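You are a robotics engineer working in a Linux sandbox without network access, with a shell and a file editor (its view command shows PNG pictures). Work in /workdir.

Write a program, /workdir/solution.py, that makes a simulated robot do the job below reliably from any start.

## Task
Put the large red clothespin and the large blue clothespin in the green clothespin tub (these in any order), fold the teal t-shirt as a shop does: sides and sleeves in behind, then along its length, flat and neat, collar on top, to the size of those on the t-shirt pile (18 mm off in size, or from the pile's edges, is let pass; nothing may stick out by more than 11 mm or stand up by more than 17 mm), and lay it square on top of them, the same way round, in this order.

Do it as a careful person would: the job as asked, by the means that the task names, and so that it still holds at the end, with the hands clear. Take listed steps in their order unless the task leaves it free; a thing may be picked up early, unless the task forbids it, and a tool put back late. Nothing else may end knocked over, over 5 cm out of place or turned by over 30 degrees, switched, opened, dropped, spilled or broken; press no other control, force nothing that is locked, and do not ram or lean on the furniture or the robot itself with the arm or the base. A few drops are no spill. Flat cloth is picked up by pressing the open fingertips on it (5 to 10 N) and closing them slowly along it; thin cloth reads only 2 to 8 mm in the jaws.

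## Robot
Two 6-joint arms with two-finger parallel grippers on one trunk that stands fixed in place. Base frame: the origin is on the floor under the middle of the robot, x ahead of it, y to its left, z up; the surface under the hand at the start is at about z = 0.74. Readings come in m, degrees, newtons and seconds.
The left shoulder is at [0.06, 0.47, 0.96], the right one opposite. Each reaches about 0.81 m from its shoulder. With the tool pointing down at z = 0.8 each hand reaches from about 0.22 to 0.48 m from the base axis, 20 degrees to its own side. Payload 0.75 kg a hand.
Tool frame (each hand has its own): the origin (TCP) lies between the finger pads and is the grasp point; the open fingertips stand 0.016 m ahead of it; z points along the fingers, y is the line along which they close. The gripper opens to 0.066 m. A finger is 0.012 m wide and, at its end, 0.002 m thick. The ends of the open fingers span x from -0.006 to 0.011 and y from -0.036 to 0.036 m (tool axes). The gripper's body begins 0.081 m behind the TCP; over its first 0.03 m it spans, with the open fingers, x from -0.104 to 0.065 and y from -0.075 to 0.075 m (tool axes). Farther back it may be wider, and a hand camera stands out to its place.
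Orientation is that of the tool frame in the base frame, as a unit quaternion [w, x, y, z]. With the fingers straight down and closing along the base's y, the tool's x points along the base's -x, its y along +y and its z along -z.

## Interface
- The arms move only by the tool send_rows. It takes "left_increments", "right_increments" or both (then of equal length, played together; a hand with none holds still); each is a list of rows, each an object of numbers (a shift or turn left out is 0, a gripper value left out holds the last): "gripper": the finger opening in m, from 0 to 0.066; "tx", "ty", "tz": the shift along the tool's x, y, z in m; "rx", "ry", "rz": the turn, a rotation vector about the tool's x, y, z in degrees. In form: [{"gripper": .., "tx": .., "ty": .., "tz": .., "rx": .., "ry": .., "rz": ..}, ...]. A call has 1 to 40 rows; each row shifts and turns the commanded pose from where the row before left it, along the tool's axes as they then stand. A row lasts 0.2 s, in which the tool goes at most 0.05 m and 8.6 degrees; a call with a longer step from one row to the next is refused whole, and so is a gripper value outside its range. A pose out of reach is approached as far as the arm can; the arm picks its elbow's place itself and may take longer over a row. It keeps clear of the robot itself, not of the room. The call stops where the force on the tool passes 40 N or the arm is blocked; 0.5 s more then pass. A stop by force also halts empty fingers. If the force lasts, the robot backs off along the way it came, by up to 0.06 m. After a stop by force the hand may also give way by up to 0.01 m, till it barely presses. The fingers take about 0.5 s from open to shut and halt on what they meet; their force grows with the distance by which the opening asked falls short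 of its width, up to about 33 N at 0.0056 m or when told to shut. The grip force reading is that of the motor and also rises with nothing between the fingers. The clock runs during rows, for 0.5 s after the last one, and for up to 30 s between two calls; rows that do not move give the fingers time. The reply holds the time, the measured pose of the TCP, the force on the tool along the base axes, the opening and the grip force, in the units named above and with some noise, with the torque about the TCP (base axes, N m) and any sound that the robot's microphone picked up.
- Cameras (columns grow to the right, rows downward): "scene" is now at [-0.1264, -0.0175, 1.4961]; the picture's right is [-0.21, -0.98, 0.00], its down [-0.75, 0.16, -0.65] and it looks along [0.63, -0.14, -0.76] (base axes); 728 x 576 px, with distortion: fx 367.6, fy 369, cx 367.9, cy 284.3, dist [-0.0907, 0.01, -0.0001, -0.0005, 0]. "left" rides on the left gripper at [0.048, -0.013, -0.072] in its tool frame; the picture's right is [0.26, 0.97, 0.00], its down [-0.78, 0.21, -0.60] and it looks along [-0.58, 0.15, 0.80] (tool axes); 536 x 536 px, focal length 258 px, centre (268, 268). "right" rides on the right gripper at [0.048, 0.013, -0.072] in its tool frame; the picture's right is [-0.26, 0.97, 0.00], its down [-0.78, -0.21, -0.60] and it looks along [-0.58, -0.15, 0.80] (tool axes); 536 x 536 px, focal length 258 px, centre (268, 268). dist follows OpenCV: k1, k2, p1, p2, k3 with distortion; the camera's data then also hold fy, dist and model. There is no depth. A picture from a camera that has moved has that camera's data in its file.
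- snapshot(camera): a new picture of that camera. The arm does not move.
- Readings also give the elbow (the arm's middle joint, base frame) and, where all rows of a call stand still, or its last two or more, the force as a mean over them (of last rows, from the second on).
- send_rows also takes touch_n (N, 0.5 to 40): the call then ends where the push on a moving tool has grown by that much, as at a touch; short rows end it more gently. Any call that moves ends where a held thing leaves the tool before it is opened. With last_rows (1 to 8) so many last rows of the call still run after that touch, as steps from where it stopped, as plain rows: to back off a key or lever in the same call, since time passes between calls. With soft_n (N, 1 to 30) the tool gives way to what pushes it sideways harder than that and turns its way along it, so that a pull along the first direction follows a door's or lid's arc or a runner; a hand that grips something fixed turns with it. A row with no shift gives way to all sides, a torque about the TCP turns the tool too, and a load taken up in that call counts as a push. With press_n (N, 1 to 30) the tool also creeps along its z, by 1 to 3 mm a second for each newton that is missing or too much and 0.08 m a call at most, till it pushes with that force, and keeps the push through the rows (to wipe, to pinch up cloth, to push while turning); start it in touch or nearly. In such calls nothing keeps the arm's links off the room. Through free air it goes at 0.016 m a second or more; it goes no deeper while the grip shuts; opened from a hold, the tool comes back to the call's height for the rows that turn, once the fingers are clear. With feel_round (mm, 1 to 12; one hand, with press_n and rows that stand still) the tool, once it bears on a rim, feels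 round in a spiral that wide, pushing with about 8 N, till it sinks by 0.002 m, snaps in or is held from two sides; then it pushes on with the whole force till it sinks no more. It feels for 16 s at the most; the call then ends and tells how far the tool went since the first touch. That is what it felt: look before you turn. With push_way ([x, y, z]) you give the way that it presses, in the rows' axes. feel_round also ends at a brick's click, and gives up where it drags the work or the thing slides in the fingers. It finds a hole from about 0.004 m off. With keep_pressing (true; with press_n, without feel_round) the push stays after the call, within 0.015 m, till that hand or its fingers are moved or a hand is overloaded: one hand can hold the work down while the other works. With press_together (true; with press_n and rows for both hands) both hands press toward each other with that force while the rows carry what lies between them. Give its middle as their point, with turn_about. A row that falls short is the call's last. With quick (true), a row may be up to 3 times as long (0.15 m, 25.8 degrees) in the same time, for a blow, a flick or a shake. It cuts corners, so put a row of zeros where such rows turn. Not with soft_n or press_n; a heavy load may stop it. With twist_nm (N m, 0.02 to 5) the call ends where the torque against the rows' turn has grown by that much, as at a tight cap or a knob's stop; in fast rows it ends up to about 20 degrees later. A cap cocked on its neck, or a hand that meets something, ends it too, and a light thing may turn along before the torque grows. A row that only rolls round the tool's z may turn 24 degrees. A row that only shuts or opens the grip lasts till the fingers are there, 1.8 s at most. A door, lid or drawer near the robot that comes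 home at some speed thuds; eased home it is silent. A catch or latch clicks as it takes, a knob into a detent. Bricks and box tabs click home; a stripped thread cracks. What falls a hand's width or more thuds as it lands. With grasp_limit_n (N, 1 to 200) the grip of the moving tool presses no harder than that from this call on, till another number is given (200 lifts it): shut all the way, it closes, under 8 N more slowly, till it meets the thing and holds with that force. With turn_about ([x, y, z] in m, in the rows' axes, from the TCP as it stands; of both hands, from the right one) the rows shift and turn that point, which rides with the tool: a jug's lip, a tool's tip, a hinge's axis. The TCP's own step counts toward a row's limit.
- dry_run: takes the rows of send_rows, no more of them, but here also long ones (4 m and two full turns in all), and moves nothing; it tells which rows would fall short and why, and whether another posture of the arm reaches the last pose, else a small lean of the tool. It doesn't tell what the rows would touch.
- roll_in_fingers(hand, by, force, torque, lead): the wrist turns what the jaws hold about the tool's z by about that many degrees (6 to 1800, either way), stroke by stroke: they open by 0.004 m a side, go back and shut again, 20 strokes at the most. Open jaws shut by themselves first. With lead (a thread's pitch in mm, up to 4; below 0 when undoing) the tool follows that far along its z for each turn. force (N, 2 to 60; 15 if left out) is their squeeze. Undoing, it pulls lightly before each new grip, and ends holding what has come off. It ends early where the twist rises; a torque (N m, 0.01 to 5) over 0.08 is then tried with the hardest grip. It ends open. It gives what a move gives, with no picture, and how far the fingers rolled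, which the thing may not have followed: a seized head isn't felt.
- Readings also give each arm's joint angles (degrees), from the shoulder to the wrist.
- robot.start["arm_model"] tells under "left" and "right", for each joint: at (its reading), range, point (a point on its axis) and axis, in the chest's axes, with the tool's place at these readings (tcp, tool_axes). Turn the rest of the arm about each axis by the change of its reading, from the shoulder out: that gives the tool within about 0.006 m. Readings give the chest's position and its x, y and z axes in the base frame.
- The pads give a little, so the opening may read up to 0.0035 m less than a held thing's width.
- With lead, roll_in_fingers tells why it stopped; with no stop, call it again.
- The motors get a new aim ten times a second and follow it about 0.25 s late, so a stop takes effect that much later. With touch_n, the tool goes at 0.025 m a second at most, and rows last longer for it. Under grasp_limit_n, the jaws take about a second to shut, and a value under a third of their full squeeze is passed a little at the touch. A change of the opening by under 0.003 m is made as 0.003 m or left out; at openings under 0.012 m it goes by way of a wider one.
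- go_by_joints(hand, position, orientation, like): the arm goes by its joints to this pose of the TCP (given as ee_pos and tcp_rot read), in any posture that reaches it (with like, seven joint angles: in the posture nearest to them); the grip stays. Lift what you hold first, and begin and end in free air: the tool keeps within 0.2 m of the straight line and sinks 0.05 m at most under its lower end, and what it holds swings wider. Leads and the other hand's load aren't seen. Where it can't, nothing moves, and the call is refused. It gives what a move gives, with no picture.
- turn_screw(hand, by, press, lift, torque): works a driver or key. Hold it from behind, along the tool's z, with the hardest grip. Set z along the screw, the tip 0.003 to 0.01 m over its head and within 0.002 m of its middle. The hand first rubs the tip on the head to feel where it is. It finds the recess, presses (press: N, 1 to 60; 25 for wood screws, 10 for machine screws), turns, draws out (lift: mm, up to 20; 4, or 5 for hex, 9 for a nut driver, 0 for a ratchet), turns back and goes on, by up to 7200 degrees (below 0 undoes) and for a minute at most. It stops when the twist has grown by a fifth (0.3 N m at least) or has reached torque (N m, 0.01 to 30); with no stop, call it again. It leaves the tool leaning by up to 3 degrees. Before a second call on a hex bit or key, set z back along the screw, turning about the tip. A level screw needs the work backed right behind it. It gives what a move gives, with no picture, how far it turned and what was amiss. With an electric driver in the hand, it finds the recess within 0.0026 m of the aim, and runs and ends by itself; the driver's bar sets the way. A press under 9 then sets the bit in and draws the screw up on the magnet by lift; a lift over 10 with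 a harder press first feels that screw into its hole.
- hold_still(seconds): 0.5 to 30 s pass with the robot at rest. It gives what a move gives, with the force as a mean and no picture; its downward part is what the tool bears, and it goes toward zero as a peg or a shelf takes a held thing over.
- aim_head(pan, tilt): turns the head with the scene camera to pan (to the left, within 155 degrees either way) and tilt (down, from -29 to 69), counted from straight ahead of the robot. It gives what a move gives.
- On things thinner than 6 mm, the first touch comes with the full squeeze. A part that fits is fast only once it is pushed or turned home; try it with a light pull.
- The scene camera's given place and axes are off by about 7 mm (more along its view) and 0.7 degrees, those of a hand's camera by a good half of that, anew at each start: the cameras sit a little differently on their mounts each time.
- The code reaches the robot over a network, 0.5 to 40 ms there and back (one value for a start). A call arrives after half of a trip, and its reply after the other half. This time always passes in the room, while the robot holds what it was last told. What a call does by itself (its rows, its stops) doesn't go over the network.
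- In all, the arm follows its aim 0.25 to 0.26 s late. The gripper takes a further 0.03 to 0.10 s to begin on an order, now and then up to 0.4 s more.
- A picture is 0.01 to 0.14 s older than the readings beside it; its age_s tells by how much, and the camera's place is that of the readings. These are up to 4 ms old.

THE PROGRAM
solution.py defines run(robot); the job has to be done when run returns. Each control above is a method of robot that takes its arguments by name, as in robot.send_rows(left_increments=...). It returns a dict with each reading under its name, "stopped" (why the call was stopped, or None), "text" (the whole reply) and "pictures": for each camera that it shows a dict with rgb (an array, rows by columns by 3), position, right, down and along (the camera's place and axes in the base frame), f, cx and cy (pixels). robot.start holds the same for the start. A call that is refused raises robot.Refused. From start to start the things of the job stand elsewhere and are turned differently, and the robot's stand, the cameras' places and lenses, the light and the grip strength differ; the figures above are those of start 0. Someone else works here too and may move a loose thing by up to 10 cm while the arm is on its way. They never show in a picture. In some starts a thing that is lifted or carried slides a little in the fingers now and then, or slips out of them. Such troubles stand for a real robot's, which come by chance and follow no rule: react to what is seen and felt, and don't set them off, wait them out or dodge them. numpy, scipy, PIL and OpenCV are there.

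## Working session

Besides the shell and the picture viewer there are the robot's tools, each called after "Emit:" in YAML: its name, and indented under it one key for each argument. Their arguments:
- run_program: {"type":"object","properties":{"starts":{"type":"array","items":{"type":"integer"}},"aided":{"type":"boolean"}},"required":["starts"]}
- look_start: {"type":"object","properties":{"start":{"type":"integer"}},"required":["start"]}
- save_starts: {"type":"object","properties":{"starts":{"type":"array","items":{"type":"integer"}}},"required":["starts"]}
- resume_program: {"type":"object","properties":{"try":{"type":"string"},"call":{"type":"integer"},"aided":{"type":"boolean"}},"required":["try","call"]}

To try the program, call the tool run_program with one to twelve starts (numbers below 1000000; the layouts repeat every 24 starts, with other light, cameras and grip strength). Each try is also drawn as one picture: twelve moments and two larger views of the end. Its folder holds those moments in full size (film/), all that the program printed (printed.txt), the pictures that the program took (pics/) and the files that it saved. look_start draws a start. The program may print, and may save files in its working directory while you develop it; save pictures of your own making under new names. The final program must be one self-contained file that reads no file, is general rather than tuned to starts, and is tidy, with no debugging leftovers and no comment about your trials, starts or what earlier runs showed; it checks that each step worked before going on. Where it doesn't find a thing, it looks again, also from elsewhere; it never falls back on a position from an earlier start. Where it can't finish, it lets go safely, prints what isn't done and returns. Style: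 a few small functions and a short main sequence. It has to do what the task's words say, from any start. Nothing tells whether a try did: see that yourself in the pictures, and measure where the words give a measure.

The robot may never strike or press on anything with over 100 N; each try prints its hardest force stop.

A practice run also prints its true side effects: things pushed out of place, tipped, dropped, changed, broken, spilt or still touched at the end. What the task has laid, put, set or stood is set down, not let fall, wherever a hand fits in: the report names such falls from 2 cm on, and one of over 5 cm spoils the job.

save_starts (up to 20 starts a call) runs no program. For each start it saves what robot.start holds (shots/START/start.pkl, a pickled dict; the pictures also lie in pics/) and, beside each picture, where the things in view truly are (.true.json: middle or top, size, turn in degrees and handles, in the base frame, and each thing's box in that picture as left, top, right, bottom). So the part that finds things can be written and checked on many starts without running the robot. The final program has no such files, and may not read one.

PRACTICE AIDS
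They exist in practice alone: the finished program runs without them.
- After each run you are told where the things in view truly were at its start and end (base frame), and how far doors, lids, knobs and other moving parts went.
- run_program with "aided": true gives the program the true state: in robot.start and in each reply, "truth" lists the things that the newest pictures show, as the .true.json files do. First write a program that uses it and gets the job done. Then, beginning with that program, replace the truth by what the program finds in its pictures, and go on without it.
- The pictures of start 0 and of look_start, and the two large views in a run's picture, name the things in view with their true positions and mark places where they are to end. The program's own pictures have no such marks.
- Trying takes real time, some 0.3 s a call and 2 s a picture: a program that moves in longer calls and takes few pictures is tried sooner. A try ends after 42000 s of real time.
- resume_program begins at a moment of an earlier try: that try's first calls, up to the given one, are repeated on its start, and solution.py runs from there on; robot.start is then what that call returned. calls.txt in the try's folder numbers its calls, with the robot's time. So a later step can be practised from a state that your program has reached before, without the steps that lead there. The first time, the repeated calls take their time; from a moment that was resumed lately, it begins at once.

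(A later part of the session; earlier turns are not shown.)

```bash
cd /workdir; COLS=6 python3 dev/view.py 014 0,15,17,23,10,3 pack,@Tl,@Tr,@Thang,@Tlaid,end 0.15 0.75 -0.5 0.3 0.0028; for s in 0 15 17 23 10; do echo == $s; sed -n '/snap scene pack/,$p' runs/014_start$s/log.txt | cut -c1-260; done
```

```text
== 0
#81 snap scene pack own=[[0.382, -0.101, 0.77], [0.502, -0.111, 0.786], [0.393, -0.072, 0.753], [0.457, -0.072, 0.753]] neck=[0.403, -0.165, 0.742] open=0.24 top=0.797 {}
pack [ 0.41  -0.166 -0.   ] 83.916 0.109 0.21
#82 t=161.1 r=2099 l [ 0.324 -0.114  0.785] [-96  -3 -20] err=[ 1  4 -4] F=[-9.0, 14.9, 2.6] w=0.0542
#82 t=161.1 r=2099 r [ 0.52  -0.142  0.786] [83 -1  0] err=[-2  0 -1] F=[-12.2, -8.1, 2.8] w=0.057
#83 snap left Tprel
offset -2 0 0.894
#84 snap right Tprer
offset -16 1 0.888
#85 t=163.8 r=2215 l [ 0.338 -0.127  0.771] [-96   0 -23] err=[16 -6 22] F=[5.9, -7.1, 11.4] w=0.0082
#85 t=163.8 r=2215 r [ 0.511 -0.133  0.764] [84  1  1] err=[ 4  8 18] F=[-1.6, -0.7, 15.7] w=0.0078
#86 snap left Tl
#87 snap right Tr
pinched T [0.0082, 0.0078]
hang 0.176 span 0.187
#88 t=170.5 r=2442 l [ 0.271 -0.264  0.994] [-169   19  -67] err=[ 1  2 -9] F=[-3.6, 18.0, -0.7] w=0.0072
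#88 t=170.5 r=2442 r [ 0.301 -0.448  1.   ] [12  0  1] err=[-1  4 -4] F=[6.0, 2.0, 1.8] w=0.0031
#89 snap scene Thang own=[[0.304, -0.294, 1.007], [0.325, -0.443, 1.0], [0.261, -0.344, 0.857], [0.255, -0.3, 0.868]] neck=[0.232, -0.267, 0.887] open=0.12 top=1.011 {}
#90 t=173.1 r=2529 l [ 0.385 -0.246  0.884] [-182   33  -75] err=[-63  -9  72] F=[-6.9, 17.4, 4.6] w=0.007
#90 t=173.1 r=2529 r [ 0.418 -0.428  0.881] [-2 -1  1] err=[-61  -7  69] F=[-7.8, -1.7, 0.0] w=0.0031
   !! left hand out of reach, approached as far as the arm can: row 10 (row 10: joint 2 at its end (1 is at the shoulder); short by 0.007 m and 1.0 degrees)
#91 t=173.8 r=2552 l [ 0.386 -0.246  0.885] [-182   34  -74] err=[-62  -9  73] F=[0.0, 2.5, 1.9] w=0.007
#91 t=173.8 r=2552 r [ 0.431 -0.426  0.868] [-2 -1  1] err=[-49  -5  56] F=[-7.6, -1.9, 0.3] w=0.0031
   !! left hand out of reach, approached as far as the arm can: row 1 (row 1: joint 2 at its end (1 is at the shoulder); short by 0.017 m and 2.0 degrees)
#92 snap scene Tlaid own=[[0.41, -0.274, 0.91], [0.456, -0.424, 0.868], [0.269, -0.372, 0.741], [0.323, -0.283, 0.826]] neck=[0.316, -0.261, 0.814] open=0.26 top=0.91 {}
#93 snap left Tlaidl
#94 snap right Tlaidr
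#95 t=175.1 r=2591 l [ 0.387 -0.245  0.884] [-182   34  -75] err=[ 1  1 -3] F=[0.4, -0.1, 0.1] w=0.035
#95 t=175.1 r=2591 r [ 0.432 -0.427  0.869] [-3 -1  1] err=[ 2  0 -2] F=[-5.4, -1.5, -2.5] w=0.035
#96 t=181.0 r=2610 l [0.328 0.49  0.989] [-3  1 -5] err=[ -2 -10 -11] F=[-6.1, -2.1, -2.2] w=0.035
#96 t=181.0 r=2610 r [ 0.336 -0.496  1.   ] [0 1 0] err=[6 4 0] F=[6.6, 0.4, 0.6] w=0.035
   !! left hand out of reach, approached as far as the arm can: row 27 (row 27: joint 4 at its end (1 is at the shoulder); short by 0.01 m and 4.0 degrees)
#97 snap scene end own=[[0.41, -0.334, 0.82], [0.489, -0.421, 0.793], [0.269, -0.372, 0.741], [0.324, -0.278, 0.821]] neck=[0.314, -0.25, 0.799] open=0.3 top=0.865 {}
#98 t=182.4 r=2613 r [ 0.311 -0.358  0.98 ] [10  1 -1] err=[-2 -4  0] F=[-1.1, -0.4, 2.2] w=0.035
#99 snap right endr
== 15
#80 snap scene pack own=[[0.354, -0.117, 0.783], [0.487, -0.181, 0.742], [0.371, -0.056, 0.757], [0.446, -0.061, 0.747]] neck=[0.401, -0.154, 0.742] open=0.28 top=0.789 {}
pack [ 0.415 -0.165 -0.   ] 90.836 0.12 0.223
#81 t=169.9 r=2094 l [ 0.312 -0.124  0.79 ] [  1  25 -11] err=[ 4  7 -6] F=[-4.2, 16.3, 2.1] w=0.0559
#81 t=169.9 r=2094 r [ 0.518 -0.148  0.788] [ 1 -1  0] err=[0 0 1] F=[-12.7, -9.1, 1.8] w=0.057
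#82 snap left Tprel
offset -4 15 0.896
#83 snap right Tprer
offset -5 -3 0.933
#84 t=172.8 r=2191 l [ 0.311 -0.121  0.758] [  1  26 -13] err=[ 9 -1  3] F=[2.2, -9.4, 6.2] w=0.0038
#84 t=172.8 r=2191 r [ 0.52  -0.143  0.76 ] [1 1 1] err=[ 6  8 13] F=[5.2, 3.2, 9.5] w=0.0061
#85 snap left Tl
#86 snap right Tr
pinched T [0.0038, 0.0061]
hang 0.179 span 0.204
#87 t=179.8 r=2407 l [ 0.225 -0.281  0.994] [-72  16 -69] err=[  3   1 -13] F=[-2.1, 18.9, -0.3] w=0.0034
#87 t=179.8 r=2407 r [ 0.275 -0.477  1.004] [-71   0   1] err=[ 2  3 -3] F=[6.8, 2.3, 1.5] w=0.0034
#88 snap scene Thang own=[[0.22, -0.299, 1.051], [0.242, -0.479, 0.994], [0.289, -0.252, 0.757], [0.365, -0.252, 0.794]] neck=[0.376, -0.227, 0.742] open=0.28 top=1.051 {}
#89 t=183.9 r=2530 l [ 0.368 -0.245  0.85 ] [-89  25 -67] err=[-33  -8  38] F=[-0.8, 0.7, 4.8] w=0.0034
#89 t=183.9 r=2530 r [ 0.43  -0.434  0.841] [-89  -1   1] err=[-21  -1  29] F=[-7.8, -1.1, 1.0] w=0.0034
   !! left hand out of reach, approached as far as the arm can: row 13 (row 13: joint 2 at its end (1 is at the shoulder); short by 0.019 m and 2.0 degrees)
#90 t=185.2 r=2565 l [ 0.369 -0.244  0.851] [-89  26 -67] err=[-32  -8  39] F=[-0.6, 1.0, 5.1] w=0.0034
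#90 t=185.2 r=2565 r [ 0.437 -0.434  0.832] [-89  -1   1] err=[-15   0  20] F=[-7.3, -0.9, 1.0] w=0.0034
   !! left hand out of reach, approached as far as the arm can: row 1 (row 1: joint 2 at its end (1 is at the shoulder); short by 0.015 m and 2.0 degrees)
#91 snap scene Tlaid own=[[0.35, -0.263, 0.9], [0.406, -0.424, 0.822], [0.289, -0.251, 0.757], [0.366, -0.253, 0.792]] neck=[0.375, -0.225, 0.742] open=0.27 top=0.9 {}
#92 snap left Tlaidl
#93 snap right Tlaidr
#94 t=186.4 r=2608 l [ 0.369 -0.245  0.852] [-88  26 -68] err=[ 0  0 -2] F=[-0.1, -0.9, -0.8] w=0.035
#94 t=186.4 r=2608 r [ 0.437 -0.434  0.832] [-89  -1   1] err=[ 0  0 -3] F=[-5.7, -0.4, -0.8] w=0.0353
#95 t=191.1 r=2635 l [0.322 0.5   0.992] [ 0 -1 -2] err=[-8  0 -8] F=[-4.4, -1.7, -2.9] w=0.035
#95 t=191.1 r=2635 r [ 0.334 -0.498  0.999] [0 1 0] err=[ 4  2 -1] F=[7.2, 0.1, 2.8] w=0.0353
#96 snap scene end own=[[0.443, -0.277, 0.804], [0.398, -0.418, 0.804], [0.289, -0.251, 0.757], [0.366, -0.253, 0.791]] neck=[0.375, -0.225, 0.742] open=0.28 top=0.839 {}
#97 t=192.5 r=2637 r [ 0.275 -0.375  0.978] [15  1  0] err=[ 1 -1 -2] F=[5.8, 1.7, 1.7] w=0.0353
#98 snap right endr
== 17
#81 snap scene pack own=[[0.277, -0.069, 0.75], [0.465, -0.118, 0.742], [0.333, 0.002, 0.77], [0.409, -0.027, 0.745]] neck=[0.361, -0.115, 0.742] open=0.3 top=0.795 {}
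pack [ 0.373 -0.115 -0.   ] 93.666 0.113 0.241
#82 t=179.4 r=2273 l [ 0.274 -0.087  0.785] [ 3 21  2] err=[ 2  3 -5] F=[-3.8, 16.6, 2.1] w=0.0567
#82 t=179.4 r=2273 r [ 0.468 -0.097  0.787] [4 0 0] err=[-1 -1  0] F=[-8.7, -8.3, 1.9] w=0.057
#83 snap left Tprel
offset -10 -10 0.95
#84 snap right Tprer
offset -5 -5 0.921
#85 t=180.6 r=2306 l [ 0.266 -0.099  0.772] [ 3 21  2] err=[ 4  4 23] F=[-4.1, 17.8, 3.7] w=0.0567
#85 t=180.6 r=2306 r [ 0.468 -0.097  0.775] [4 0 1] err=[ 3  3 29] F=[1.1, 0.3, 2.9] w=0.057
   !! left hand out of reach, approached as far as the arm can: row 2 (row 2: the arm would meet the robot's body; short by 0.004 m and 0.0 degrees)
#86 t=181.9 r=2339 l [ 0.266 -0.099  0.772] [ 3 21  2] err=[ 4  3 24] F=[-4.0, 18.8, 2.5] w=0.0428
#86 t=181.9 r=2339 r [ 0.466 -0.098  0.763] [4 0 0] err=[ 1  2 17] F=[0.3, -0.3, 3.0] w=0.0431
   !! left hand out of reach, approached as far as the arm can: row 1 (row 1: the arm would meet the robot's body; short by 0.009 m and 1.0 degrees)
#87 t=183.1 r=2378 l [ 0.266 -0.099  0.772] [ 3 21  3] err=[ 4  3 23] F=[-3.3, 18.2, 3.7] w=0.0056
#87 t=183.1 r=2378 r [ 0.468 -0.093  0.758] [4 1 1] err=[ 3  7 12] F=[-6.6, -4.9, 11.9] w=0.0043
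   !! left hand out of reach, approached as far as the arm can: row 1 (row 1: the arm would meet the robot's body; short by 0.024 m and 2.0 degrees)
#88 snap left Tl
#89 snap right Tr
pinched T [0.0056, 0.0043]
hang 0.199 span 0.191
#90 t=189.5 r=2575 l [ 0.271 -0.184  1.025] [-68   9 -45] err=[ 0  4 -2] F=[1.0, -4.1, 3.2] w=0.0043
#90 t=189.5 r=2575 r [ 0.283 -0.377  1.021] [-68  -1  -1] err=[-1  2 -6] F=[4.4, 3.2, 1.1] w=0.0034
#91 snap scene Thang own=[[0.272, -0.197, 0.993], [0.267, -0.371, 1.017], [0.311, -0.146, 0.745], [0.371, -0.144, 0.783]] neck=[0.325, -0.169, 0.742] open=0.2 top=1.032 {}
#92 t=194.2 r=2730 l [ 0.463 -0.179  0.819] [-87  27 -62] err=[-11  -6   7] F=[-2.1, 0.6, 4.4] w=0.0043
#92 t=194.2 r=2730 r [ 0.478 -0.367  0.804] [-86  -1  -1] err=[-10  -3  -9] F=[-7.4, -3.1, 3.4] w=0.0034
   !! left hand out of reach, approached as far as the arm can: row 19 (row 19: joint 2 at its end (1 is at the shoulder); short by 0.008 m and 2.0 degrees)
#93 snap scene Tlaid own=[[0.468, -0.199, 0.798], [0.464, -0.357, 0.802], [0.312, -0.147, 0.745], [0.374, -0.143, 0.779]] neck=[0.325, -0.17, 0.742] open=0.28 top=0.834 {}
#94 snap left Tlaidl
#95 snap right Tlaidr
#96 t=195.4 r=2760 l [ 0.463 -0.179  0.818] [-87  27 -61] err=[ 1  1 -5] F=[1.4, -3.7, -1.5] w=0.0353
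#96 t=195.4 r=2760 r [ 0.479 -0.366  0.805] [-86  -2  -1] err=[ 1  1 -2] F=[-6.8, -0.7, 0.6] w=0.0353
#97 t=199.6 r=2791 l [0.326 0.5   0.989] [ 0 -1 -2] err=[ -4   0 -11] F=[-0.1, -0.9, -4.8] w=0.0353
#97 t=199.6 r=2791 r [ 0.334 -0.499  0.996] [-1  0  0] err=[ 4  1 -4] F=[5.7, -0.1, 0.7] w=0.0353
#98 snap scene end own=[[0.461, -0.19, 0.797], [0.452, -0.363, 0.809], [0.312, -0.147, 0.745], [0.374, -0.143, 0.779]] neck=[0.325, -0.17, 0.742] open=0.28 top=0.827 {}
#99 t=201.2 r=2794 r [ 0.304 -0.285  0.977] [4 0 0] err=[ 0 -3 -3] F=[-4.2, -3.9, -1.1] w=0.0353
#100 snap right endr
== 23
#80 snap scene pack own=[[0.25, -0.054, 0.749], [0.453, -0.11, 0.755], [0.371, 0.004, 0.764], [0.414, -0.033, 0.745]] neck=[0.334, -0.108, 0.742] open=0.33 top=0.784 {}
pack [ 0.339 -0.107 -0.   ] 82.789 0.128 0.24
#81 t=165.7 r=2140 l [ 0.234 -0.035  0.785] [-8 20 -2] err=[ 1  9 -4] F=[-2.5, 11.2, 5.1] w=0.0557
#81 t=165.7 r=2140 r [ 0.455 -0.091  0.788] [-7  0  0] err=[ 1 -2  1] F=[-9.0, -8.8, 0.8] w=0.0571
#82 snap left Tprel
offset 0 0 0.0
#83 snap right Tprer
offset 2 -6 0.931
#84 t=166.7 r=2166 l [ 0.235 -0.039  0.785] [-8 21 -2] err=[ 2 10 36] F=[-3.4, 12.4, 6.8] w=0.0557
#84 t=166.7 r=2166 r [ 0.457 -0.089  0.786] [-7  0  1] err=[ 1  5 39] F=[1.4, 1.3, 3.6] w=0.0571
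   !! left hand out of reach, approached as far as the arm can: row 1 (row 1: the arm would meet the robot's body; short by 0.004 m and 0.0 degrees)
#85 t=167.4 r=2185 l [ 0.235 -0.04   0.785] [-8 21 -2] err=[ 2 10 36] F=[-2.0, 12.2, 6.1] w=0.0557
#85 t=167.4 r=2185 r [ 0.457 -0.089  0.774] [-7  0  1] err=[ 1  5 28] F=[1.4, 0.9, 3.1] w=0.0571
   !! left hand out of reach, approached as far as the arm can: row 1 (row 1: the arm would meet the robot's body; short by 0.013 m and 0.0 degrees)
#86 t=168.6 r=2223 l [ 0.235 -0.04   0.785] [-8 21 -2] err=[ 2 10 36] F=[-2.8, 12.1, 6.9] w=0.0415
#86 t=168.6 r=2223 r [ 0.457 -0.09   0.765] [-7  0  0] err=[ 1  4 19] F=[-1.7, -0.1, 4.2] w=0.0432
   !! left hand out of reach, approached as far as the arm can: row 1 (row 1: the arm would meet the robot's body; short by 0.013 m and 0.0 degrees)
#87 t=169.8 r=2262 l [ 0.236 -0.04   0.786] [-8 21 -2] err=[ 3  9 37] F=[-2.7, 11.1, 5.7] w=0.0026
#87 t=169.8 r=2262 r [ 0.46  -0.085  0.763] [-7  2  2] err=[ 4  9 17] F=[-4.6, -4.4, 17.6] w=0.0084
   !! left hand out of reach, approached as far as the arm can: row 1 (row 1: the arm would meet the robot's body; short by 0.037 m and 1.0 degrees)
#88 snap left Tl
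#89 snap right Tr
pinched T [0.0026, 0.0084]
hang 0.181 span 0.22
#90 t=176.4 r=2432 l [ 0.253 -0.181  1.   ] [-79   9 -38] err=[ 0  0 -9] F=[-4.8, 16.4, -3.0] w=0.0026
#90 t=176.4 r=2432 r [ 0.295 -0.401  0.998] [-79  -2  -1] err=[  3  -4 -11] F=[5.5, 2.5, 1.6] w=0.0058
#91 snap scene Thang own=[[0.205, -0.217, 0.95], [0.293, -0.403, 0.98], [0.278, -0.326, 0.888], [0.3, -0.365, 0.916]] neck=[0.302, -0.409, 0.89] open=0.18 top=1.002 {}
#92 t=180.2 r=2545 l [ 0.432 -0.149  0.804] [-97  15 -40] err=[-5 -1 -8] F=[-9.7, 14.5, 4.4] w=0.0026
#92 t=180.2 r=2545 r [ 0.468 -0.373  0.805] [-97  -1  -1] err=[-7 -8 -7] F=[-5.7, -1.3, 8.7] w=0.0052
#93 snap scene Tlaid own=[[0.389, -0.176, 0.812], [0.464, -0.371, 0.787], [0.371, -0.307, 0.8], [0.4, -0.347, 0.8]] neck=[0.386, -0.402, 0.825] open=0.26 top=0.847 {}
#94 snap left Tlaidl
#95 snap right Tlaidr
#96 t=181.4 r=2590 l [ 0.433 -0.15   0.805] [-97  16 -40] err=[ -3  -2 -10] F=[1.9, -2.6, 0.8] w=0.0348
#96 t=181.4 r=2590 r [ 0.469 -0.376  0.804] [-97  -1  -1] err=[ -5 -11 -11] F=[-4.0, -1.8, 5.3] w=0.0351
#97 t=185.4 r=2660 l [0.329 0.495 0.985] [ 0 -1 -1] err=[ -1  -5 -15] F=[0.9, -0.6, -3.7] w=0.0348
#97 t=185.4 r=2660 r [ 0.331 -0.505  0.994] [ 0 -2 -1] err=[ 1 -5 -6] F=[5.5, 0.8, 0.8] w=0.0354
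#98 snap scene end own=[[0.377, -0.173, 0.806], [0.462, -0.38, 0.8], [0.364, -0.305, 0.802], [0.386, -0.349, 0.807]] neck=[0.37, -0.407, 0.825] open=0.27 top=0.846 {}
#99 t=187.0 r=2663 r [ 0.293 -0.296  0.969] [10 -2 -2] err=[ -6 -12 -11] F=[-3.3, -4.1, -2.3] w=0.0354
#100 snap right endr
== 10
#80 snap scene pack own=[[0.317, -0.053, 0.757], [0.477, -0.043, 0.752], [0.381, -0.039, 0.764], [0.444, -0.01, 0.751]] neck=[0.368, -0.077, 0.745] open=0.3 top=0.793 {}
pack [ 0.375 -0.112 -0.   ] 87.65 0.122 0.247
#81 t=171.0 r=2132 l [ 0.286 -0.053  0.78 ] [-92   0   2] err=[ 3 10 -7] F=[-4.8, 13.1, 2.0] w=0.0558
#81 t=171.0 r=2132 r [ 0.468 -0.077  0.79 ] [87 -1  0] err=[-1  3  3] F=[-12.6, -11.2, 2.0] w=0.0571
#82 snap left Tprel
offset -2 -2 0.921
#83 snap right Tprer
offset 4 0 0.879
#84 t=173.8 r=2219 l [ 0.299 -0.068  0.762] [-92   2  -1] err=[19  2 16] F=[5.8, -8.6, 15.0] w=0.0048
#84 t=173.8 r=2219 r [ 0.473 -0.071  0.76 ] [88  1  1] err=[ 0 10 14] F=[3.5, 4.9, 8.1] w=0.0044
#85 snap left Tl
#86 snap right Tr
pinched T [0.0048, 0.0044]
hang 0.207 span 0.174
#87 t=181.7 r=2500 l [ 0.238 -0.216  1.018] [-22  12 -50] err=[  0   4 -16] F=[-4.4, 17.1, -3.8] w=0.0041
#87 t=181.7 r=2500 r [ 0.275 -0.387  1.036] [-92   0   1] err=[2 4 1] F=[5.4, 3.2, 2.3] w=0.0041
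#88 snap scene Thang own=[[0.236, -0.233, 0.995], [0.307, -0.299, 0.817], [0.316, -0.352, 0.957], [0.267, -0.282, 0.86]] neck=[0.258, -0.297, 0.986] open=0.15 top=1.038 {}
#89 t=186.4 r=2678 l [ 0.44  -0.181  0.813] [ -4  27 -60] err=[-6 -3  1] F=[-0.9, -1.0, 2.7] w=0.0041
#89 t=186.4 r=2679 r [ 0.473 -0.342  0.812] [-137   -1    1] err=[-6  7  0] F=[-9.3, -2.0, 1.3] w=0.0041
#90 snap scene Tlaid own=[[0.428, -0.208, 0.795], [0.339, -0.271, 0.79], [0.461, -0.37, 0.778], [0.307, -0.264, 0.807]] neck=[0.42, -0.272, 0.785] open=0.27 top=0.843 {}
#91 snap left Tlaidl
#92 snap right Tlaidr
#93 t=187.5 r=2712 l [ 0.441 -0.181  0.816] [ -4  27 -61] err=[-5 -3  1] F=[-0.2, -2.3, 1.8] w=0.0333
#93 t=187.5 r=2712 r [ 0.474 -0.343  0.814] [-137   -1    1] err=[-5  6 -1] F=[-7.1, -1.0, 0.5] w=0.035
#94 t=192.1 r=2749 l [0.33  0.5   0.995] [ 0 -1  0] err=[-1  0 -5] F=[0.7, -0.5, -4.4] w=0.0347
#94 t=192.1 r=2749 r [ 0.331 -0.496  0.999] [0 0 1] err=[ 1  4 -1] F=[6.6, -0.5, 2.0] w=0.035
#95 snap scene end own=[[0.424, -0.196, 0.796], [0.339, -0.27, 0.79], [0.458, -0.376, 0.769], [0.305, -0.263, 0.806]] neck=[0.42, -0.27, 0.785] open=0.28 top=0.84 {}
#96 t=193.7 r=2751 r [ 0.278 -0.302  0.981] [11 -1  1] err=[-4 -2  1] F=[-5.0, -4.7, -2.8] w=0.035
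#97 snap right endr
```

View /tmp/m.png

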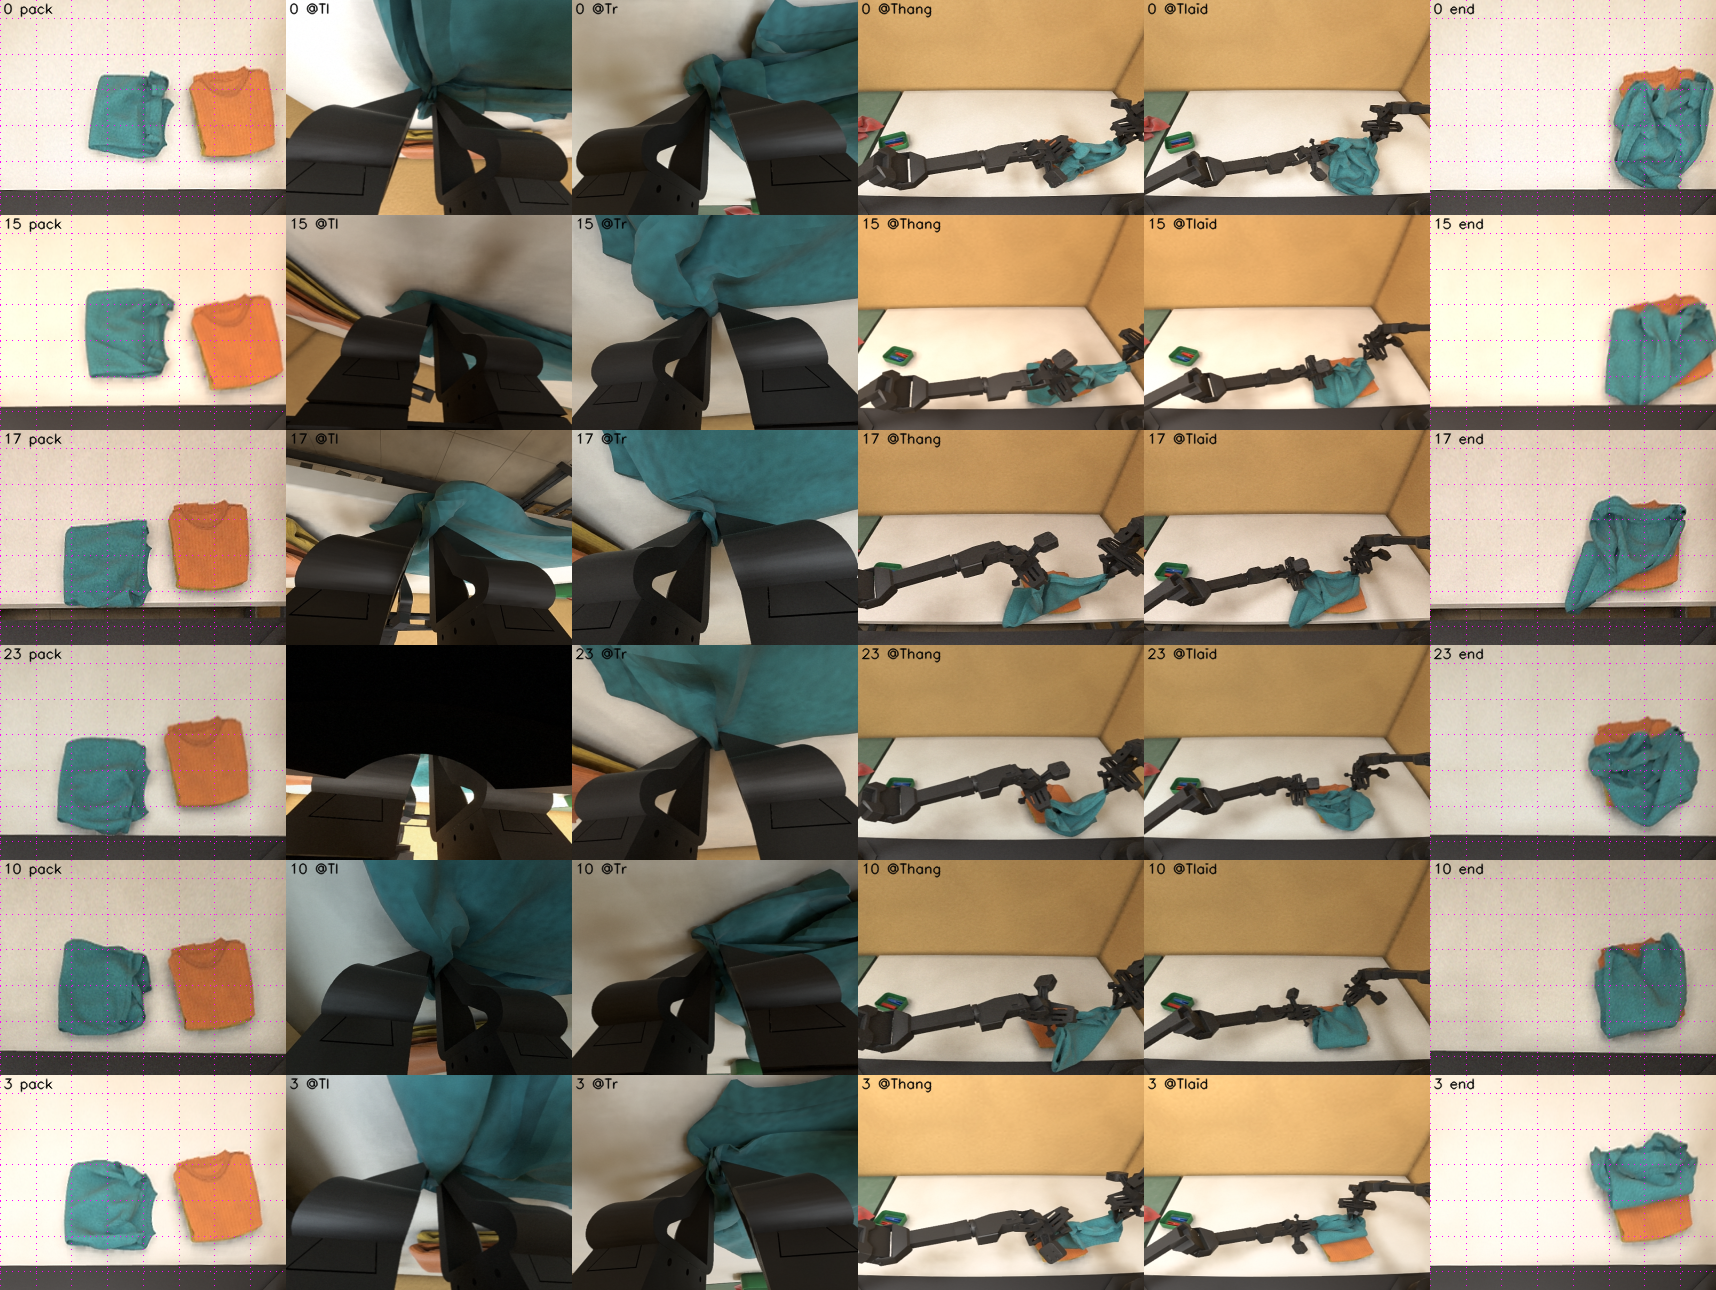

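```bash
cd /workdir; COLS=5 python3 dev/view.py 014 0,15,17,23,3 R,B,Ahold,A,H 0.22 0.72 -0.36 0.28 0.0017; for s in 0 15 17 23 3 10; do echo == $s; grep -E 'snap scene (flat|R|B|A|H) ' runs/014_start$s/log.txt | cut -c1-260; done
```

```text
== 0
#30 snap scene flat own=[[0.693, -0.161, 0.75], [0.705, 0.159, 0.75], [0.388, 0.199, 0.741], [0.373, -0.165, 0.741]] neck=[0.244, 0.017, 0.742] open=0.92 top=0.775 {}
#39 snap scene R own=[[0.582, 0.226, 0.752], [0.262, 0.203, 0.75], [0.361, -0.158, 0.741], [0.702, -0.135, 0.745]] neck=[0.442, -0.248, 0.742] open=0.91 top=0.763 {}
#51 snap scene B own=[[0.349, 0.174, 0.748], [0.561, 0.166, 0.742], [0.648, -0.207, 0.741], [0.438, -0.205, 0.751]] neck=[0.392, -0.301, 0.742] open=0.77 top=0.763 {}
#62 snap scene A own=[[0.349, 0.177, 0.748], [0.464, 0.16, 0.75], [0.38, -0.2, 0.756], [0.446, -0.19, 0.755]] neck=[0.411, -0.292, 0.742] open=0.5 top=0.774 {}
#74 snap scene H own=[[0.382, -0.101, 0.77], [0.502, -0.111, 0.786], [0.393, -0.072, 0.753], [0.457, -0.072, 0.753]] neck=[0.403, -0.165, 0.742] open=0.24 top=0.797 {}
== 15
#30 snap scene flat own=[[0.696, -0.152, 0.743], [0.69, 0.151, 0.747], [0.383, 0.222, 0.741], [0.347, -0.15, 0.741]] neck=[0.234, 0.029, 0.742] open=0.91 top=0.774 {}
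#38 snap scene R own=[[0.559, 0.243, 0.744], [0.232, 0.188, 0.749], [0.253, -0.107, 0.742], [0.692, -0.108, 0.747]] neck=[0.448, -0.247, 0.742] open=0.9 top=0.763 {}
#50 snap scene B own=[[0.339, 0.171, 0.758], [0.563, 0.157, 0.748], [0.656, -0.209, 0.744], [0.438, -0.207, 0.752]] neck=[0.394, -0.304, 0.742] open=0.78 top=0.76 {}
#61 snap scene A own=[[0.349, 0.172, 0.758], [0.462, 0.162, 0.761], [0.369, -0.196, 0.763], [0.441, -0.208, 0.749]] neck=[0.394, -0.303, 0.742] open=0.54 top=0.771 {}
#73 snap scene H own=[[0.354, -0.117, 0.783], [0.487, -0.181, 0.742], [0.371, -0.056, 0.757], [0.446, -0.061, 0.747]] neck=[0.401, -0.154, 0.742] open=0.28 top=0.789 {}
== 17
#30 snap scene flat own=[[0.703, -0.155, 0.742], [0.697, 0.172, 0.744], [0.352, 0.276, 0.745], [0.357, -0.218, 0.741]] neck=[0.247, 0.027, 0.721] open=0.96 top=0.767 {}
#39 snap scene R own=[[0.601, 0.194, 0.742], [0.252, 0.18, 0.741], [0.31, -0.122, 0.746], [0.697, -0.182, 0.741]] neck=[0.432, -0.279, 0.742] open=0.9 top=0.767 {}
#51 snap scene B own=[[0.357, 0.17, 0.747], [0.557, 0.174, 0.742], [0.634, -0.186, 0.75], [0.434, -0.208, 0.746]] neck=[0.388, -0.298, 0.742] open=0.75 top=0.762 {}
#62 snap scene A own=[[0.347, 0.179, 0.747], [0.437, 0.191, 0.756], [0.37, -0.167, 0.779], [0.447, -0.193, 0.746]] neck=[0.408, -0.282, 0.742] open=0.5 top=0.787 {}
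#74 snap scene H own=[[0.277, -0.069, 0.75], [0.465, -0.118, 0.742], [0.333, 0.002, 0.77], [0.409, -0.027, 0.745]] neck=[0.361, -0.115, 0.742] open=0.3 top=0.795 {}
== 23
#30 snap scene flat own=[[0.692, -0.155, 0.75], [0.696, 0.165, 0.752], [0.361, 0.219, 0.741], [0.361, -0.162, 0.741]] neck=[0.227, 0.025, 0.742] open=0.94 top=0.769 {}
#38 snap scene R own=[[0.576, 0.224, 0.754], [0.251, 0.186, 0.752], [0.316, -0.142, 0.741], [0.71, -0.141, 0.746]] neck=[0.453, -0.259, 0.742] open=0.9 top=0.767 {}
#50 snap scene B own=[[0.351, 0.169, 0.748], [0.528, 0.175, 0.742], [0.621, -0.2, 0.741], [0.434, -0.212, 0.745]] neck=[0.354, -0.288, 0.742] open=0.72 top=0.775 {}
#61 snap scene A own=[[0.362, 0.169, 0.751], [0.504, 0.161, 0.748], [0.406, -0.178, 0.76], [0.442, -0.21, 0.745]] neck=[0.363, -0.287, 0.742] open=0.52 top=0.784 {}
#73 snap scene H own=[[0.25, -0.054, 0.749], [0.453, -0.11, 0.755], [0.371, 0.004, 0.764], [0.414, -0.033, 0.745]] neck=[0.334, -0.108, 0.742] open=0.33 top=0.784 {}
== 3
#31 snap scene flat own=[[0.703, -0.167, 0.751], [0.705, 0.167, 0.751], [0.37, 0.182, 0.741], [0.341, -0.167, 0.746]] neck=[0.243, 0.026, 0.742] open=0.93 top=0.763 {}
#39 snap scene R own=[[0.575, 0.242, 0.752], [0.245, 0.198, 0.751], [0.288, -0.147, 0.741], [0.712, -0.109, 0.749]] neck=[0.467, -0.247, 0.742] open=0.93 top=0.768 {}
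#51 snap scene B own=[[0.344, 0.171, 0.757], [0.54, 0.185, 0.743], [0.645, -0.186, 0.744], [0.431, -0.204, 0.753]] neck=[0.396, -0.295, 0.742] open=0.77 top=0.761 {}
#62 snap scene A own=[[0.361, 0.176, 0.757], [0.472, 0.17, 0.748], [0.388, -0.176, 0.767], [0.44, -0.201, 0.746]] neck=[0.399, -0.288, 0.742] open=0.51 top=0.778 {}
#74 snap scene H own=[[0.281, -0.095, 0.75], [0.43, -0.075, 0.764], [0.365, -0.02, 0.764], [0.411, -0.043, 0.745]] neck=[0.365, -0.126, 0.742] open=0.3 top=0.79 {}
== 10
#30 snap scene flat own=[[0.7, -0.158, 0.752], [0.701, 0.166, 0.742], [0.358, 0.191, 0.741], [0.345, -0.163, 0.741]] neck=[0.237, 0.003, 0.742] open=0.94 top=0.763 {}
#38 snap scene R own=[[0.579, 0.219, 0.752], [0.26, 0.19, 0.742], [0.344, -0.167, 0.741], [0.691, -0.145, 0.748]] neck=[0.433, -0.26, 0.742] open=0.9 top=0.764 {}
#50 snap scene B own=[[0.355, 0.165, 0.745], [0.559, 0.119, 0.742], [0.594, -0.213, 0.744], [0.442, -0.196, 0.764]] neck=[0.363, -0.248, 0.745] open=0.72 top=0.79 {}
#61 snap scene A own=[[0.349, 0.171, 0.744], [0.439, 0.162, 0.745], [0.386, -0.193, 0.771], [0.444, -0.168, 0.755]] neck=[0.375, -0.244, 0.746] open=0.5 top=0.782 {}
#73 snap scene H own=[[0.317, -0.053, 0.757], [0.477, -0.043, 0.752], [0.381, -0.039, 0.764], [0.444, -0.01, 0.751]] neck=[0.368, -0.077, 0.745] open=0.3 top=0.793 {}
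```

View /tmp/m.png

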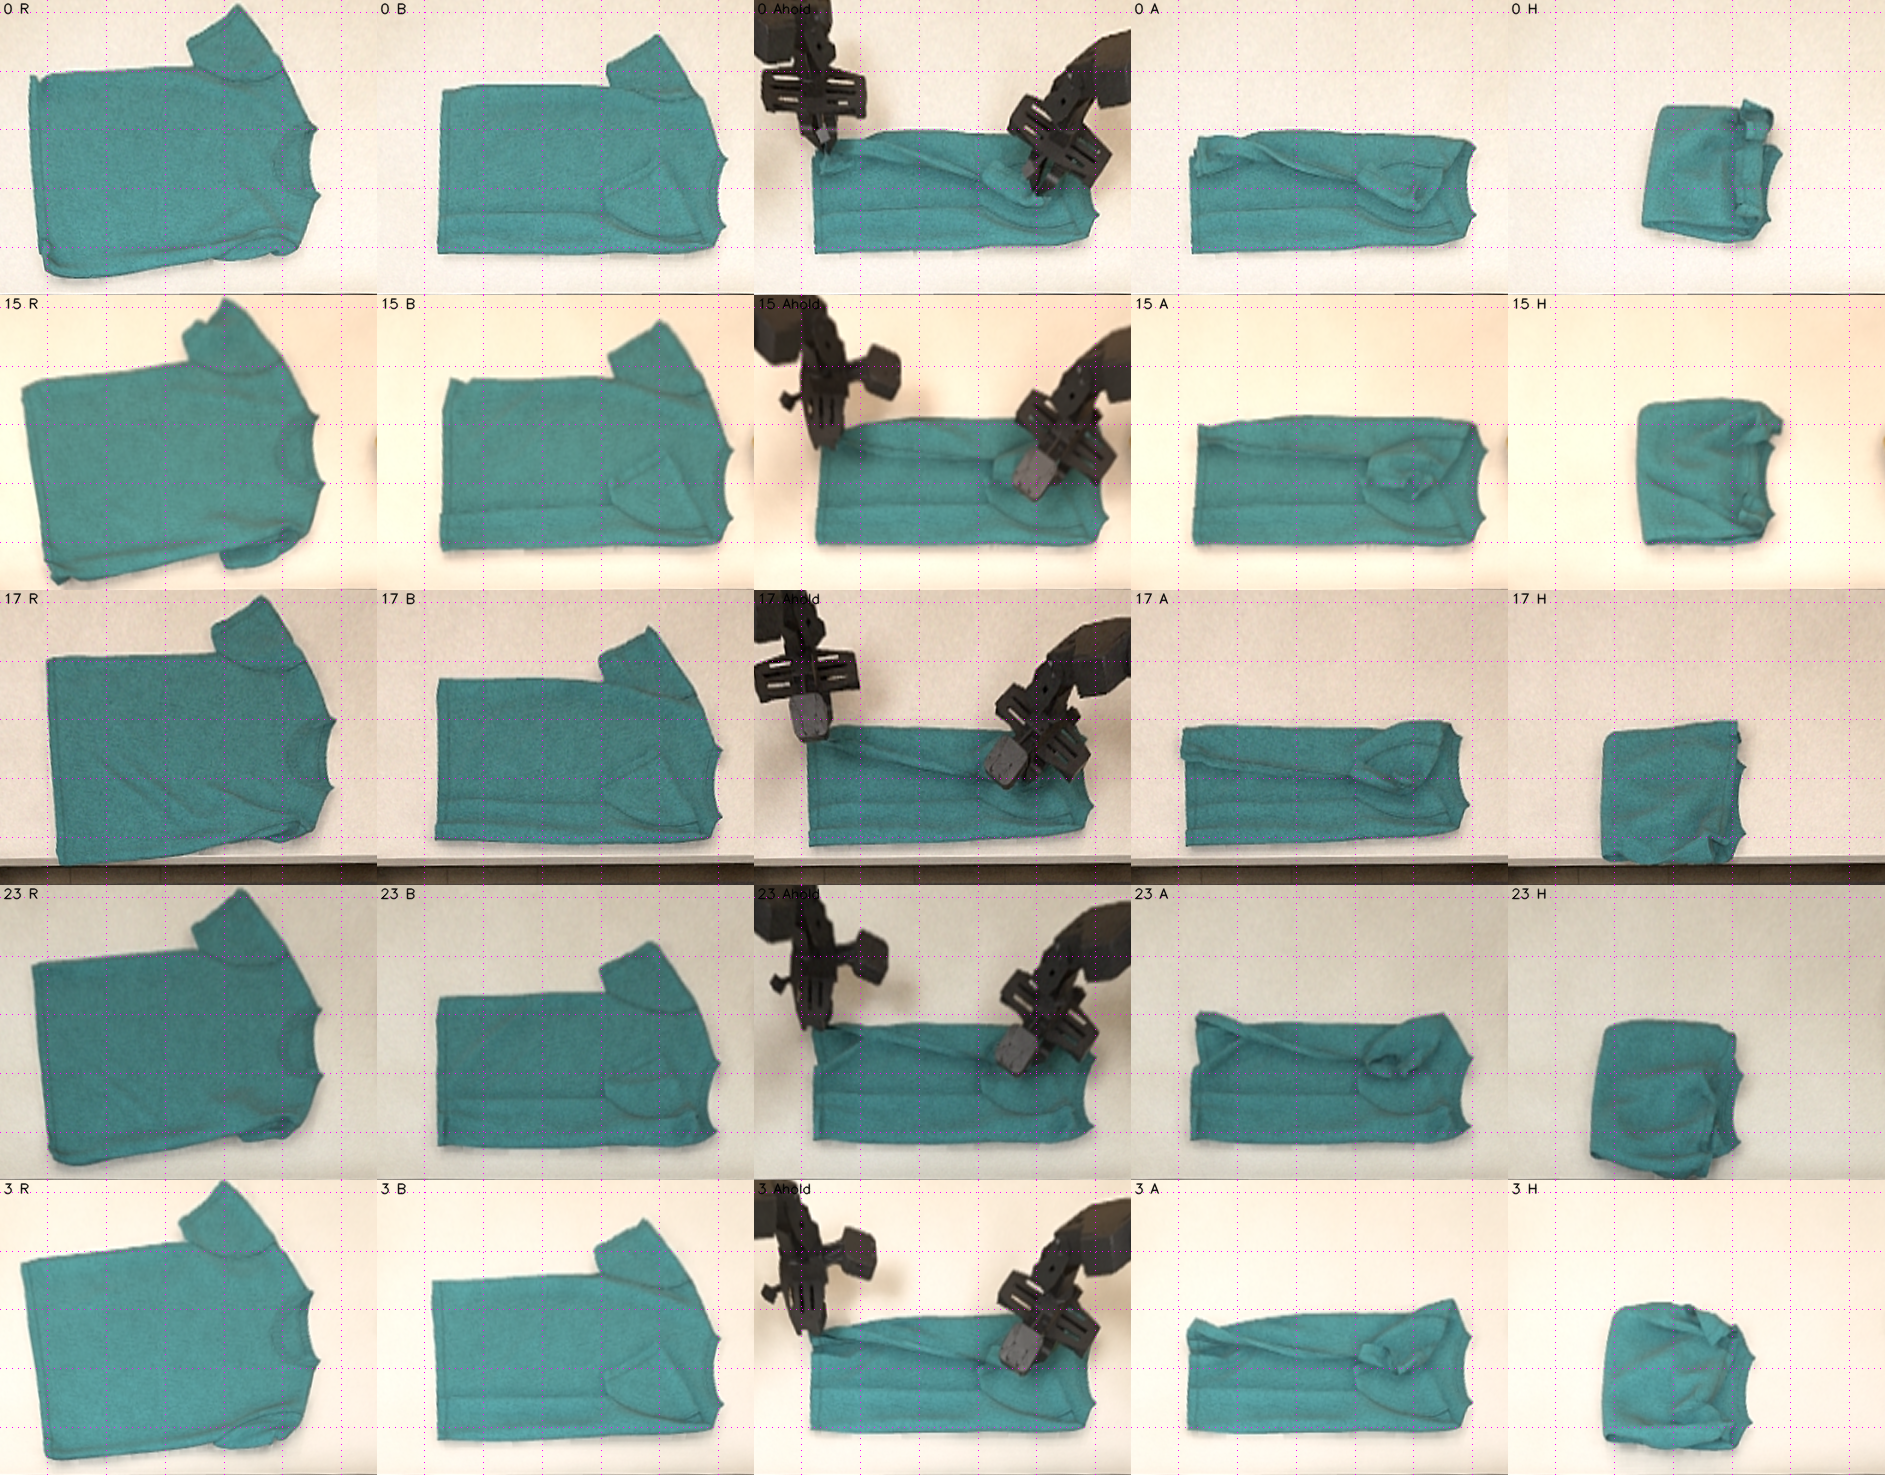

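```bash
cd /workdir; for r in 008 009 010 011 012 013; do d=$(ls -d runs/${r}_start* | head -1); echo "=== $r $(ls -d runs/${r}_start* | sed 's/.*start//' | tr '\n' ' ')"; grep -E '^def ' $d/solution.py | sed -n '/def open_by_hem\|def clear_table/,$p' | cut -c5-60 | tr '\n' ';'; echo; ls runs/${r}_start*/tag_*.npz 2>/dev/null | sed 's/.*tag_//; s/.npz//' | sort -u | tr '\n' ' '; echo; done
```

```text
=== 008 0 


=== 009 0 


=== 010 0 4 5 
clear_table(A, T):;pinch(A, pts, mode, opening=0.05, press=0.012):;both(x, half, z, least=0, y=0.0):;park(A):;run(robot):;

=== 011 0 10 12 15 16 23 4 5 
clear_table(A, T):;pinch(A, pts, opening=0.05, press=0.012, pics=False):;both(x, half, z, least=0, y=0.0, turn=0.0):;park(A):;toward(p, q, d):;open_by_sleeves(A):;run(robot):;

=== 012 0 1 10 12 13 14 15 16 17 23 4 5 
clear_table(A, T):;open_by_sleeves(A):;open_by_hem(A, near):;arc(h, P, Q, rise):;turn_over(A, moves, opening=0.04, tag=None, top=0.010, z;side_fold(A, C, frame, h, V):;length_fold(A, pic, L):;transfer(A, pic, pile, T):;run(robot):;
carry end endr flat grabr hang hangb heap hemhang laid lay1 leftfold lefthalf lefthold lenfold lenhold over pile rightfold righthalf righthold scoop start stretch 
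=== 013 0 1 10 12 13 14 15 16 17 23 4 5 
clear_table(A, T):;let_go(A, opening=0.03):;open_by_sleeves(A, bite=0.04):;open_by_hem(A, bite=0.04, y=0.01, end=0.68):;ends(C, o, ang, v):;pair(A, mid, span, ang, z, yaws, least=0):;first_side(A, pic, bite, y0):;second_side(A, pic, bite, along):;length_fold(A, pic, bite, along):;push_pile(A, c, yaw, goal, gyaw, tilt):;run(robot):;
flat hang hangb heap hemhang heml hemprel hemprer hemr lay1 mhang ml mprel mprer mr neck p0 p1 p2 pack s1 s1hang s1l s1prel s1prer s1r s2 s2hang s2l s2prel s2prer s2r start stretch 
```

```bash
cd /workdir; sed -n '/^def first_side/,/^def push_pile/p' runs/013_start0/solution.py | cut -c1-260; sed -n '/^def transfer/,/^def run/p' runs/012_start0/solution.py | cut -c1-260; COLS=7 python3 dev/view.py 013 0,4,5,10,15,16,17,23 flat,s1,s2,@s2hang,@mhang,pack,neck 0.2 0.76 -0.32 0.32 0.0026
```

```text
def first_side(A, pic, bite, y0):
    C = cloth(pic); o, ang, half, length = strip_frame(C, 180); print('frame', o, ang, half, length)
    u, v = unit(ang), unit(ang + 90)
    lo, hi = ends(C, o, ang, -W / 2); print('ends', lo, hi)
    pts = {'left': o - v * W / 2 + u * (lo + 0.014), 'right': o - v * W / 2 + u * (hi - 0.014)}
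    P = {h: reach(h, at(p, 0.76)) for h, p in pts.items()}
    print('pinch ok', pinch(A, P, bite, tag='s1'))
    span = np.linalg.norm(pts['left'] - pts['right']); a0 = ang - 180
    yaws = lambda a: {h: P[h][3] + (a - a0) * 0.5 for h in HANDS}
    m = (pts['left'] + pts['right']) / 2
    A.play(pair(A, m, span, a0 + 10, 0.90, yaws(a0 + 10)), pair(A, [0.48, 0.06, 0], span, 50, 1.13, yaws(50), 20), pair(A, [0.66, y0, 0], span, 90, 1.15, yaws(90), 20), dict(rows=2))
    A.snap(tag='s1hang')
    A.play(*[{**pair(A, [x, y0, 0], span, 90, z, yaws(90)), 'step': 0.035} for x, z in ((0.60, 1.05), (0.45, 0.90), (0.34, 0.80), (0.305, 0.765))])
    let_go(A)
    return A.snap(tag='s1')

def second_side(A, pic, bite, along):
    C = cloth(pic); near = C[(C[:, 0] < 0.36) & (abs(C[:, 1] - C[:, 1].mean()) < 0.15)]
    k, x0 = np.polyfit(near[:, 1], near[:, 0], 1); ang = -90 + np.degrees(-k); o = np.array([x0, 0, 0])
    u, v = unit(ang), unit(ang + 90); print('edge', x0, ang)
    lo, hi = ends(C, o, ang, W); print('ends', lo, hi)
    pts = {'left': o + v * W + u * (lo + 0.014), 'right': o + v * W + u * (hi - 0.014)}
    P = {h: reach(h, at(p, 0.76), ang + 90 - (90 * SIDE[h] if along else 0), toward=ang + 90 - (90 * SIDE[h] if along else 0)) for h, p in pts.items()}
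    print('pinch ok', pinch(A, P, bite, tag='s2'))
    go = lambda d, z: {**{h: moved(h, landed(P[h]), v * d + UP * z) for h in HANDS}, 'step': 0.03}
    A.play(go(-0.04, 0.07), go(-0.15, 0.165), dict(rows=1))
    A.snap(tag='s2hang')
    A.play(go(-0.11, 0.12), go(-0.03, 0.045), go(0.0, 0.012))
    let_go(A)
    return A.snap(tag='s2')

def length_fold(A, pic, bite, along):
    C = cloth(pic, TABLE + 0.008); o, ang, half, length = strip_frame(C, -90, 0.10, 0.34); print('strip', o, ang, half, length)
    u, v = unit(ang), unit(ang + 90); m = o + u * (length - L)
    P = {}
    for h, s in SIDE.items():
        yaw = ang + 90 - (0 if along else 90 * s)
        P[h] = reach(h, at(m + v * s * (half - 0.012), 0.76), yaw, 0 if along else 15, yaw)
        if not along and h == 'left': P[h] = reach(h, P[h][:3], yaw)
    print('pinch ok', pinch(A, P, bite, tag='m'))
    span = 2 * (half - 0.012); a0 = ang + 90
    yaws = lambda a: {h: P[h][3] + (a - a0) - (0 if along or h == 'left' else 0.0) for h in HANDS}
    A.play({**pair(A, m, span, a0, 0.90, yaws(a0)), 'step': 0.03}, {**pair(A, m, span, a0 + 20, 1.03, yaws(a0 + 20), 10), 'step': 0.03}, {**pair(A, [0.60, 0, 0], span, 90, 1.03, yaws(90), 20), 'step': 0.03}, dict(rows=2))
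    A.snap(tag='mhang')
    A.play(*[{**pair(A, [x, 0, 0], span, 90, z, yaws(90), 15), 'step': 0.025} for x, z in ((0.55, 0.96), (0.45, 0.86), (0.37, 0.795), (0.34, 0.772))])
    let_go(A)
    return A.snap(tag='pack')

def push_pile(A, c, yaw, goal, gyaw, tilt):
def transfer(A, pic, pile, T):
    C = cloth(pic, TABLE + 0.015)
    o, ang, half, length = strip_frame(C, 0.03, 0.16); print('pack', o, ang, half, length)
    u = unit(ang); h = 'right'
    if T == 0:
        pinch(A, {h: reach(h, at(o + u * 0.012, 0.76), ang + 90)}, 0.06, press=0.008, slide={h: u * 0.015}, tag='grab')
    else:
        P = landed(pose_at(at(o, 0), ang + 90, 48, ang), 0.06)
        low = rot(P).apply([[0, 0.03, 0.016], [0, -0.03, 0.016]]); low = low[np.argmin(low[:, 2])]
        P = shifted(P, -at(low, 0))
        A.play({h: shifted(P, UP * 0.08 - u * 0.025), h + '_grip': 0.06}, {h: shifted(P, -UP * 0.004 - u * 0.025), 'step': 0.02}, {h: shifted(P, -UP * 0.004 + u * 0.025), 'step': 0.015})
        A.snap(h, 'scoop')
        A.play({h: shifted(P, -UP * 0.016 + u * 0.008), h + '_grip': 0.0, 'rows': 4}); A.snap(h, 'grabr')
    p = A.cmd[h][:3].copy()
    A.play({h: pose_at(at(p + u * 0.05, 0.87), ang + 90, 10, ang), 'step': 0.03}, {h: reach(h, at(p + u * 0.06 - [0, 0.05, 0], 1.0), ang + 90), 'step': 0.03}, {h: reach(h, [0.42, -0.25, 1.06], ang + 60), 'step': 0.03})
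    A.snap(tag='carry')
    c, yaw, L, W = pile; w = unit(yaw); near = c - w * L / 2
    A.play({h: reach(h, at(near + w * 0.17, 1.07), yaw - 90), 'step': 0.03}, {h: reach(h, at(near + w * 0.255, 1.045), yaw - 90), 'step': 0.03}, dict(rows=3))
    A.snap(tag='over')
    tilt = np.clip(np.degrees(np.arcsin(np.clip((near[0] - 0.24) / 0.2, 0, 1))), 0, 45 if T else 20)
    A.play(*[{h: reach(h, at(near + w * d, z), yaw - 90, t, yaw), 'step': 0.02} for d, z, t in ((0.22, 0.99, 5), (0.12, 0.90, tilt / 2), (0.04, 0.835, tilt), (0.005, 0.81, tilt))])
    A.snap(tag='laid')
    A.play({h + '_grip': 0.04, h: A.cmd[h][:3] - w * 0.004}, {h: A.cmd[h][:3] - w * 0.035 + UP * 0.025, 'step': 0.02})
    A.play({h: A.cmd[h][:3] + UP * 0.08}, {h: pose_at([0.30, -0.10, 1.0], 0)})
    A.snap(tag='end')
    A.play({h: reach(h, at(c - w * 0.12, 1.02), yaw)}); A.snap(h, 'endr')

def run(robot):
```

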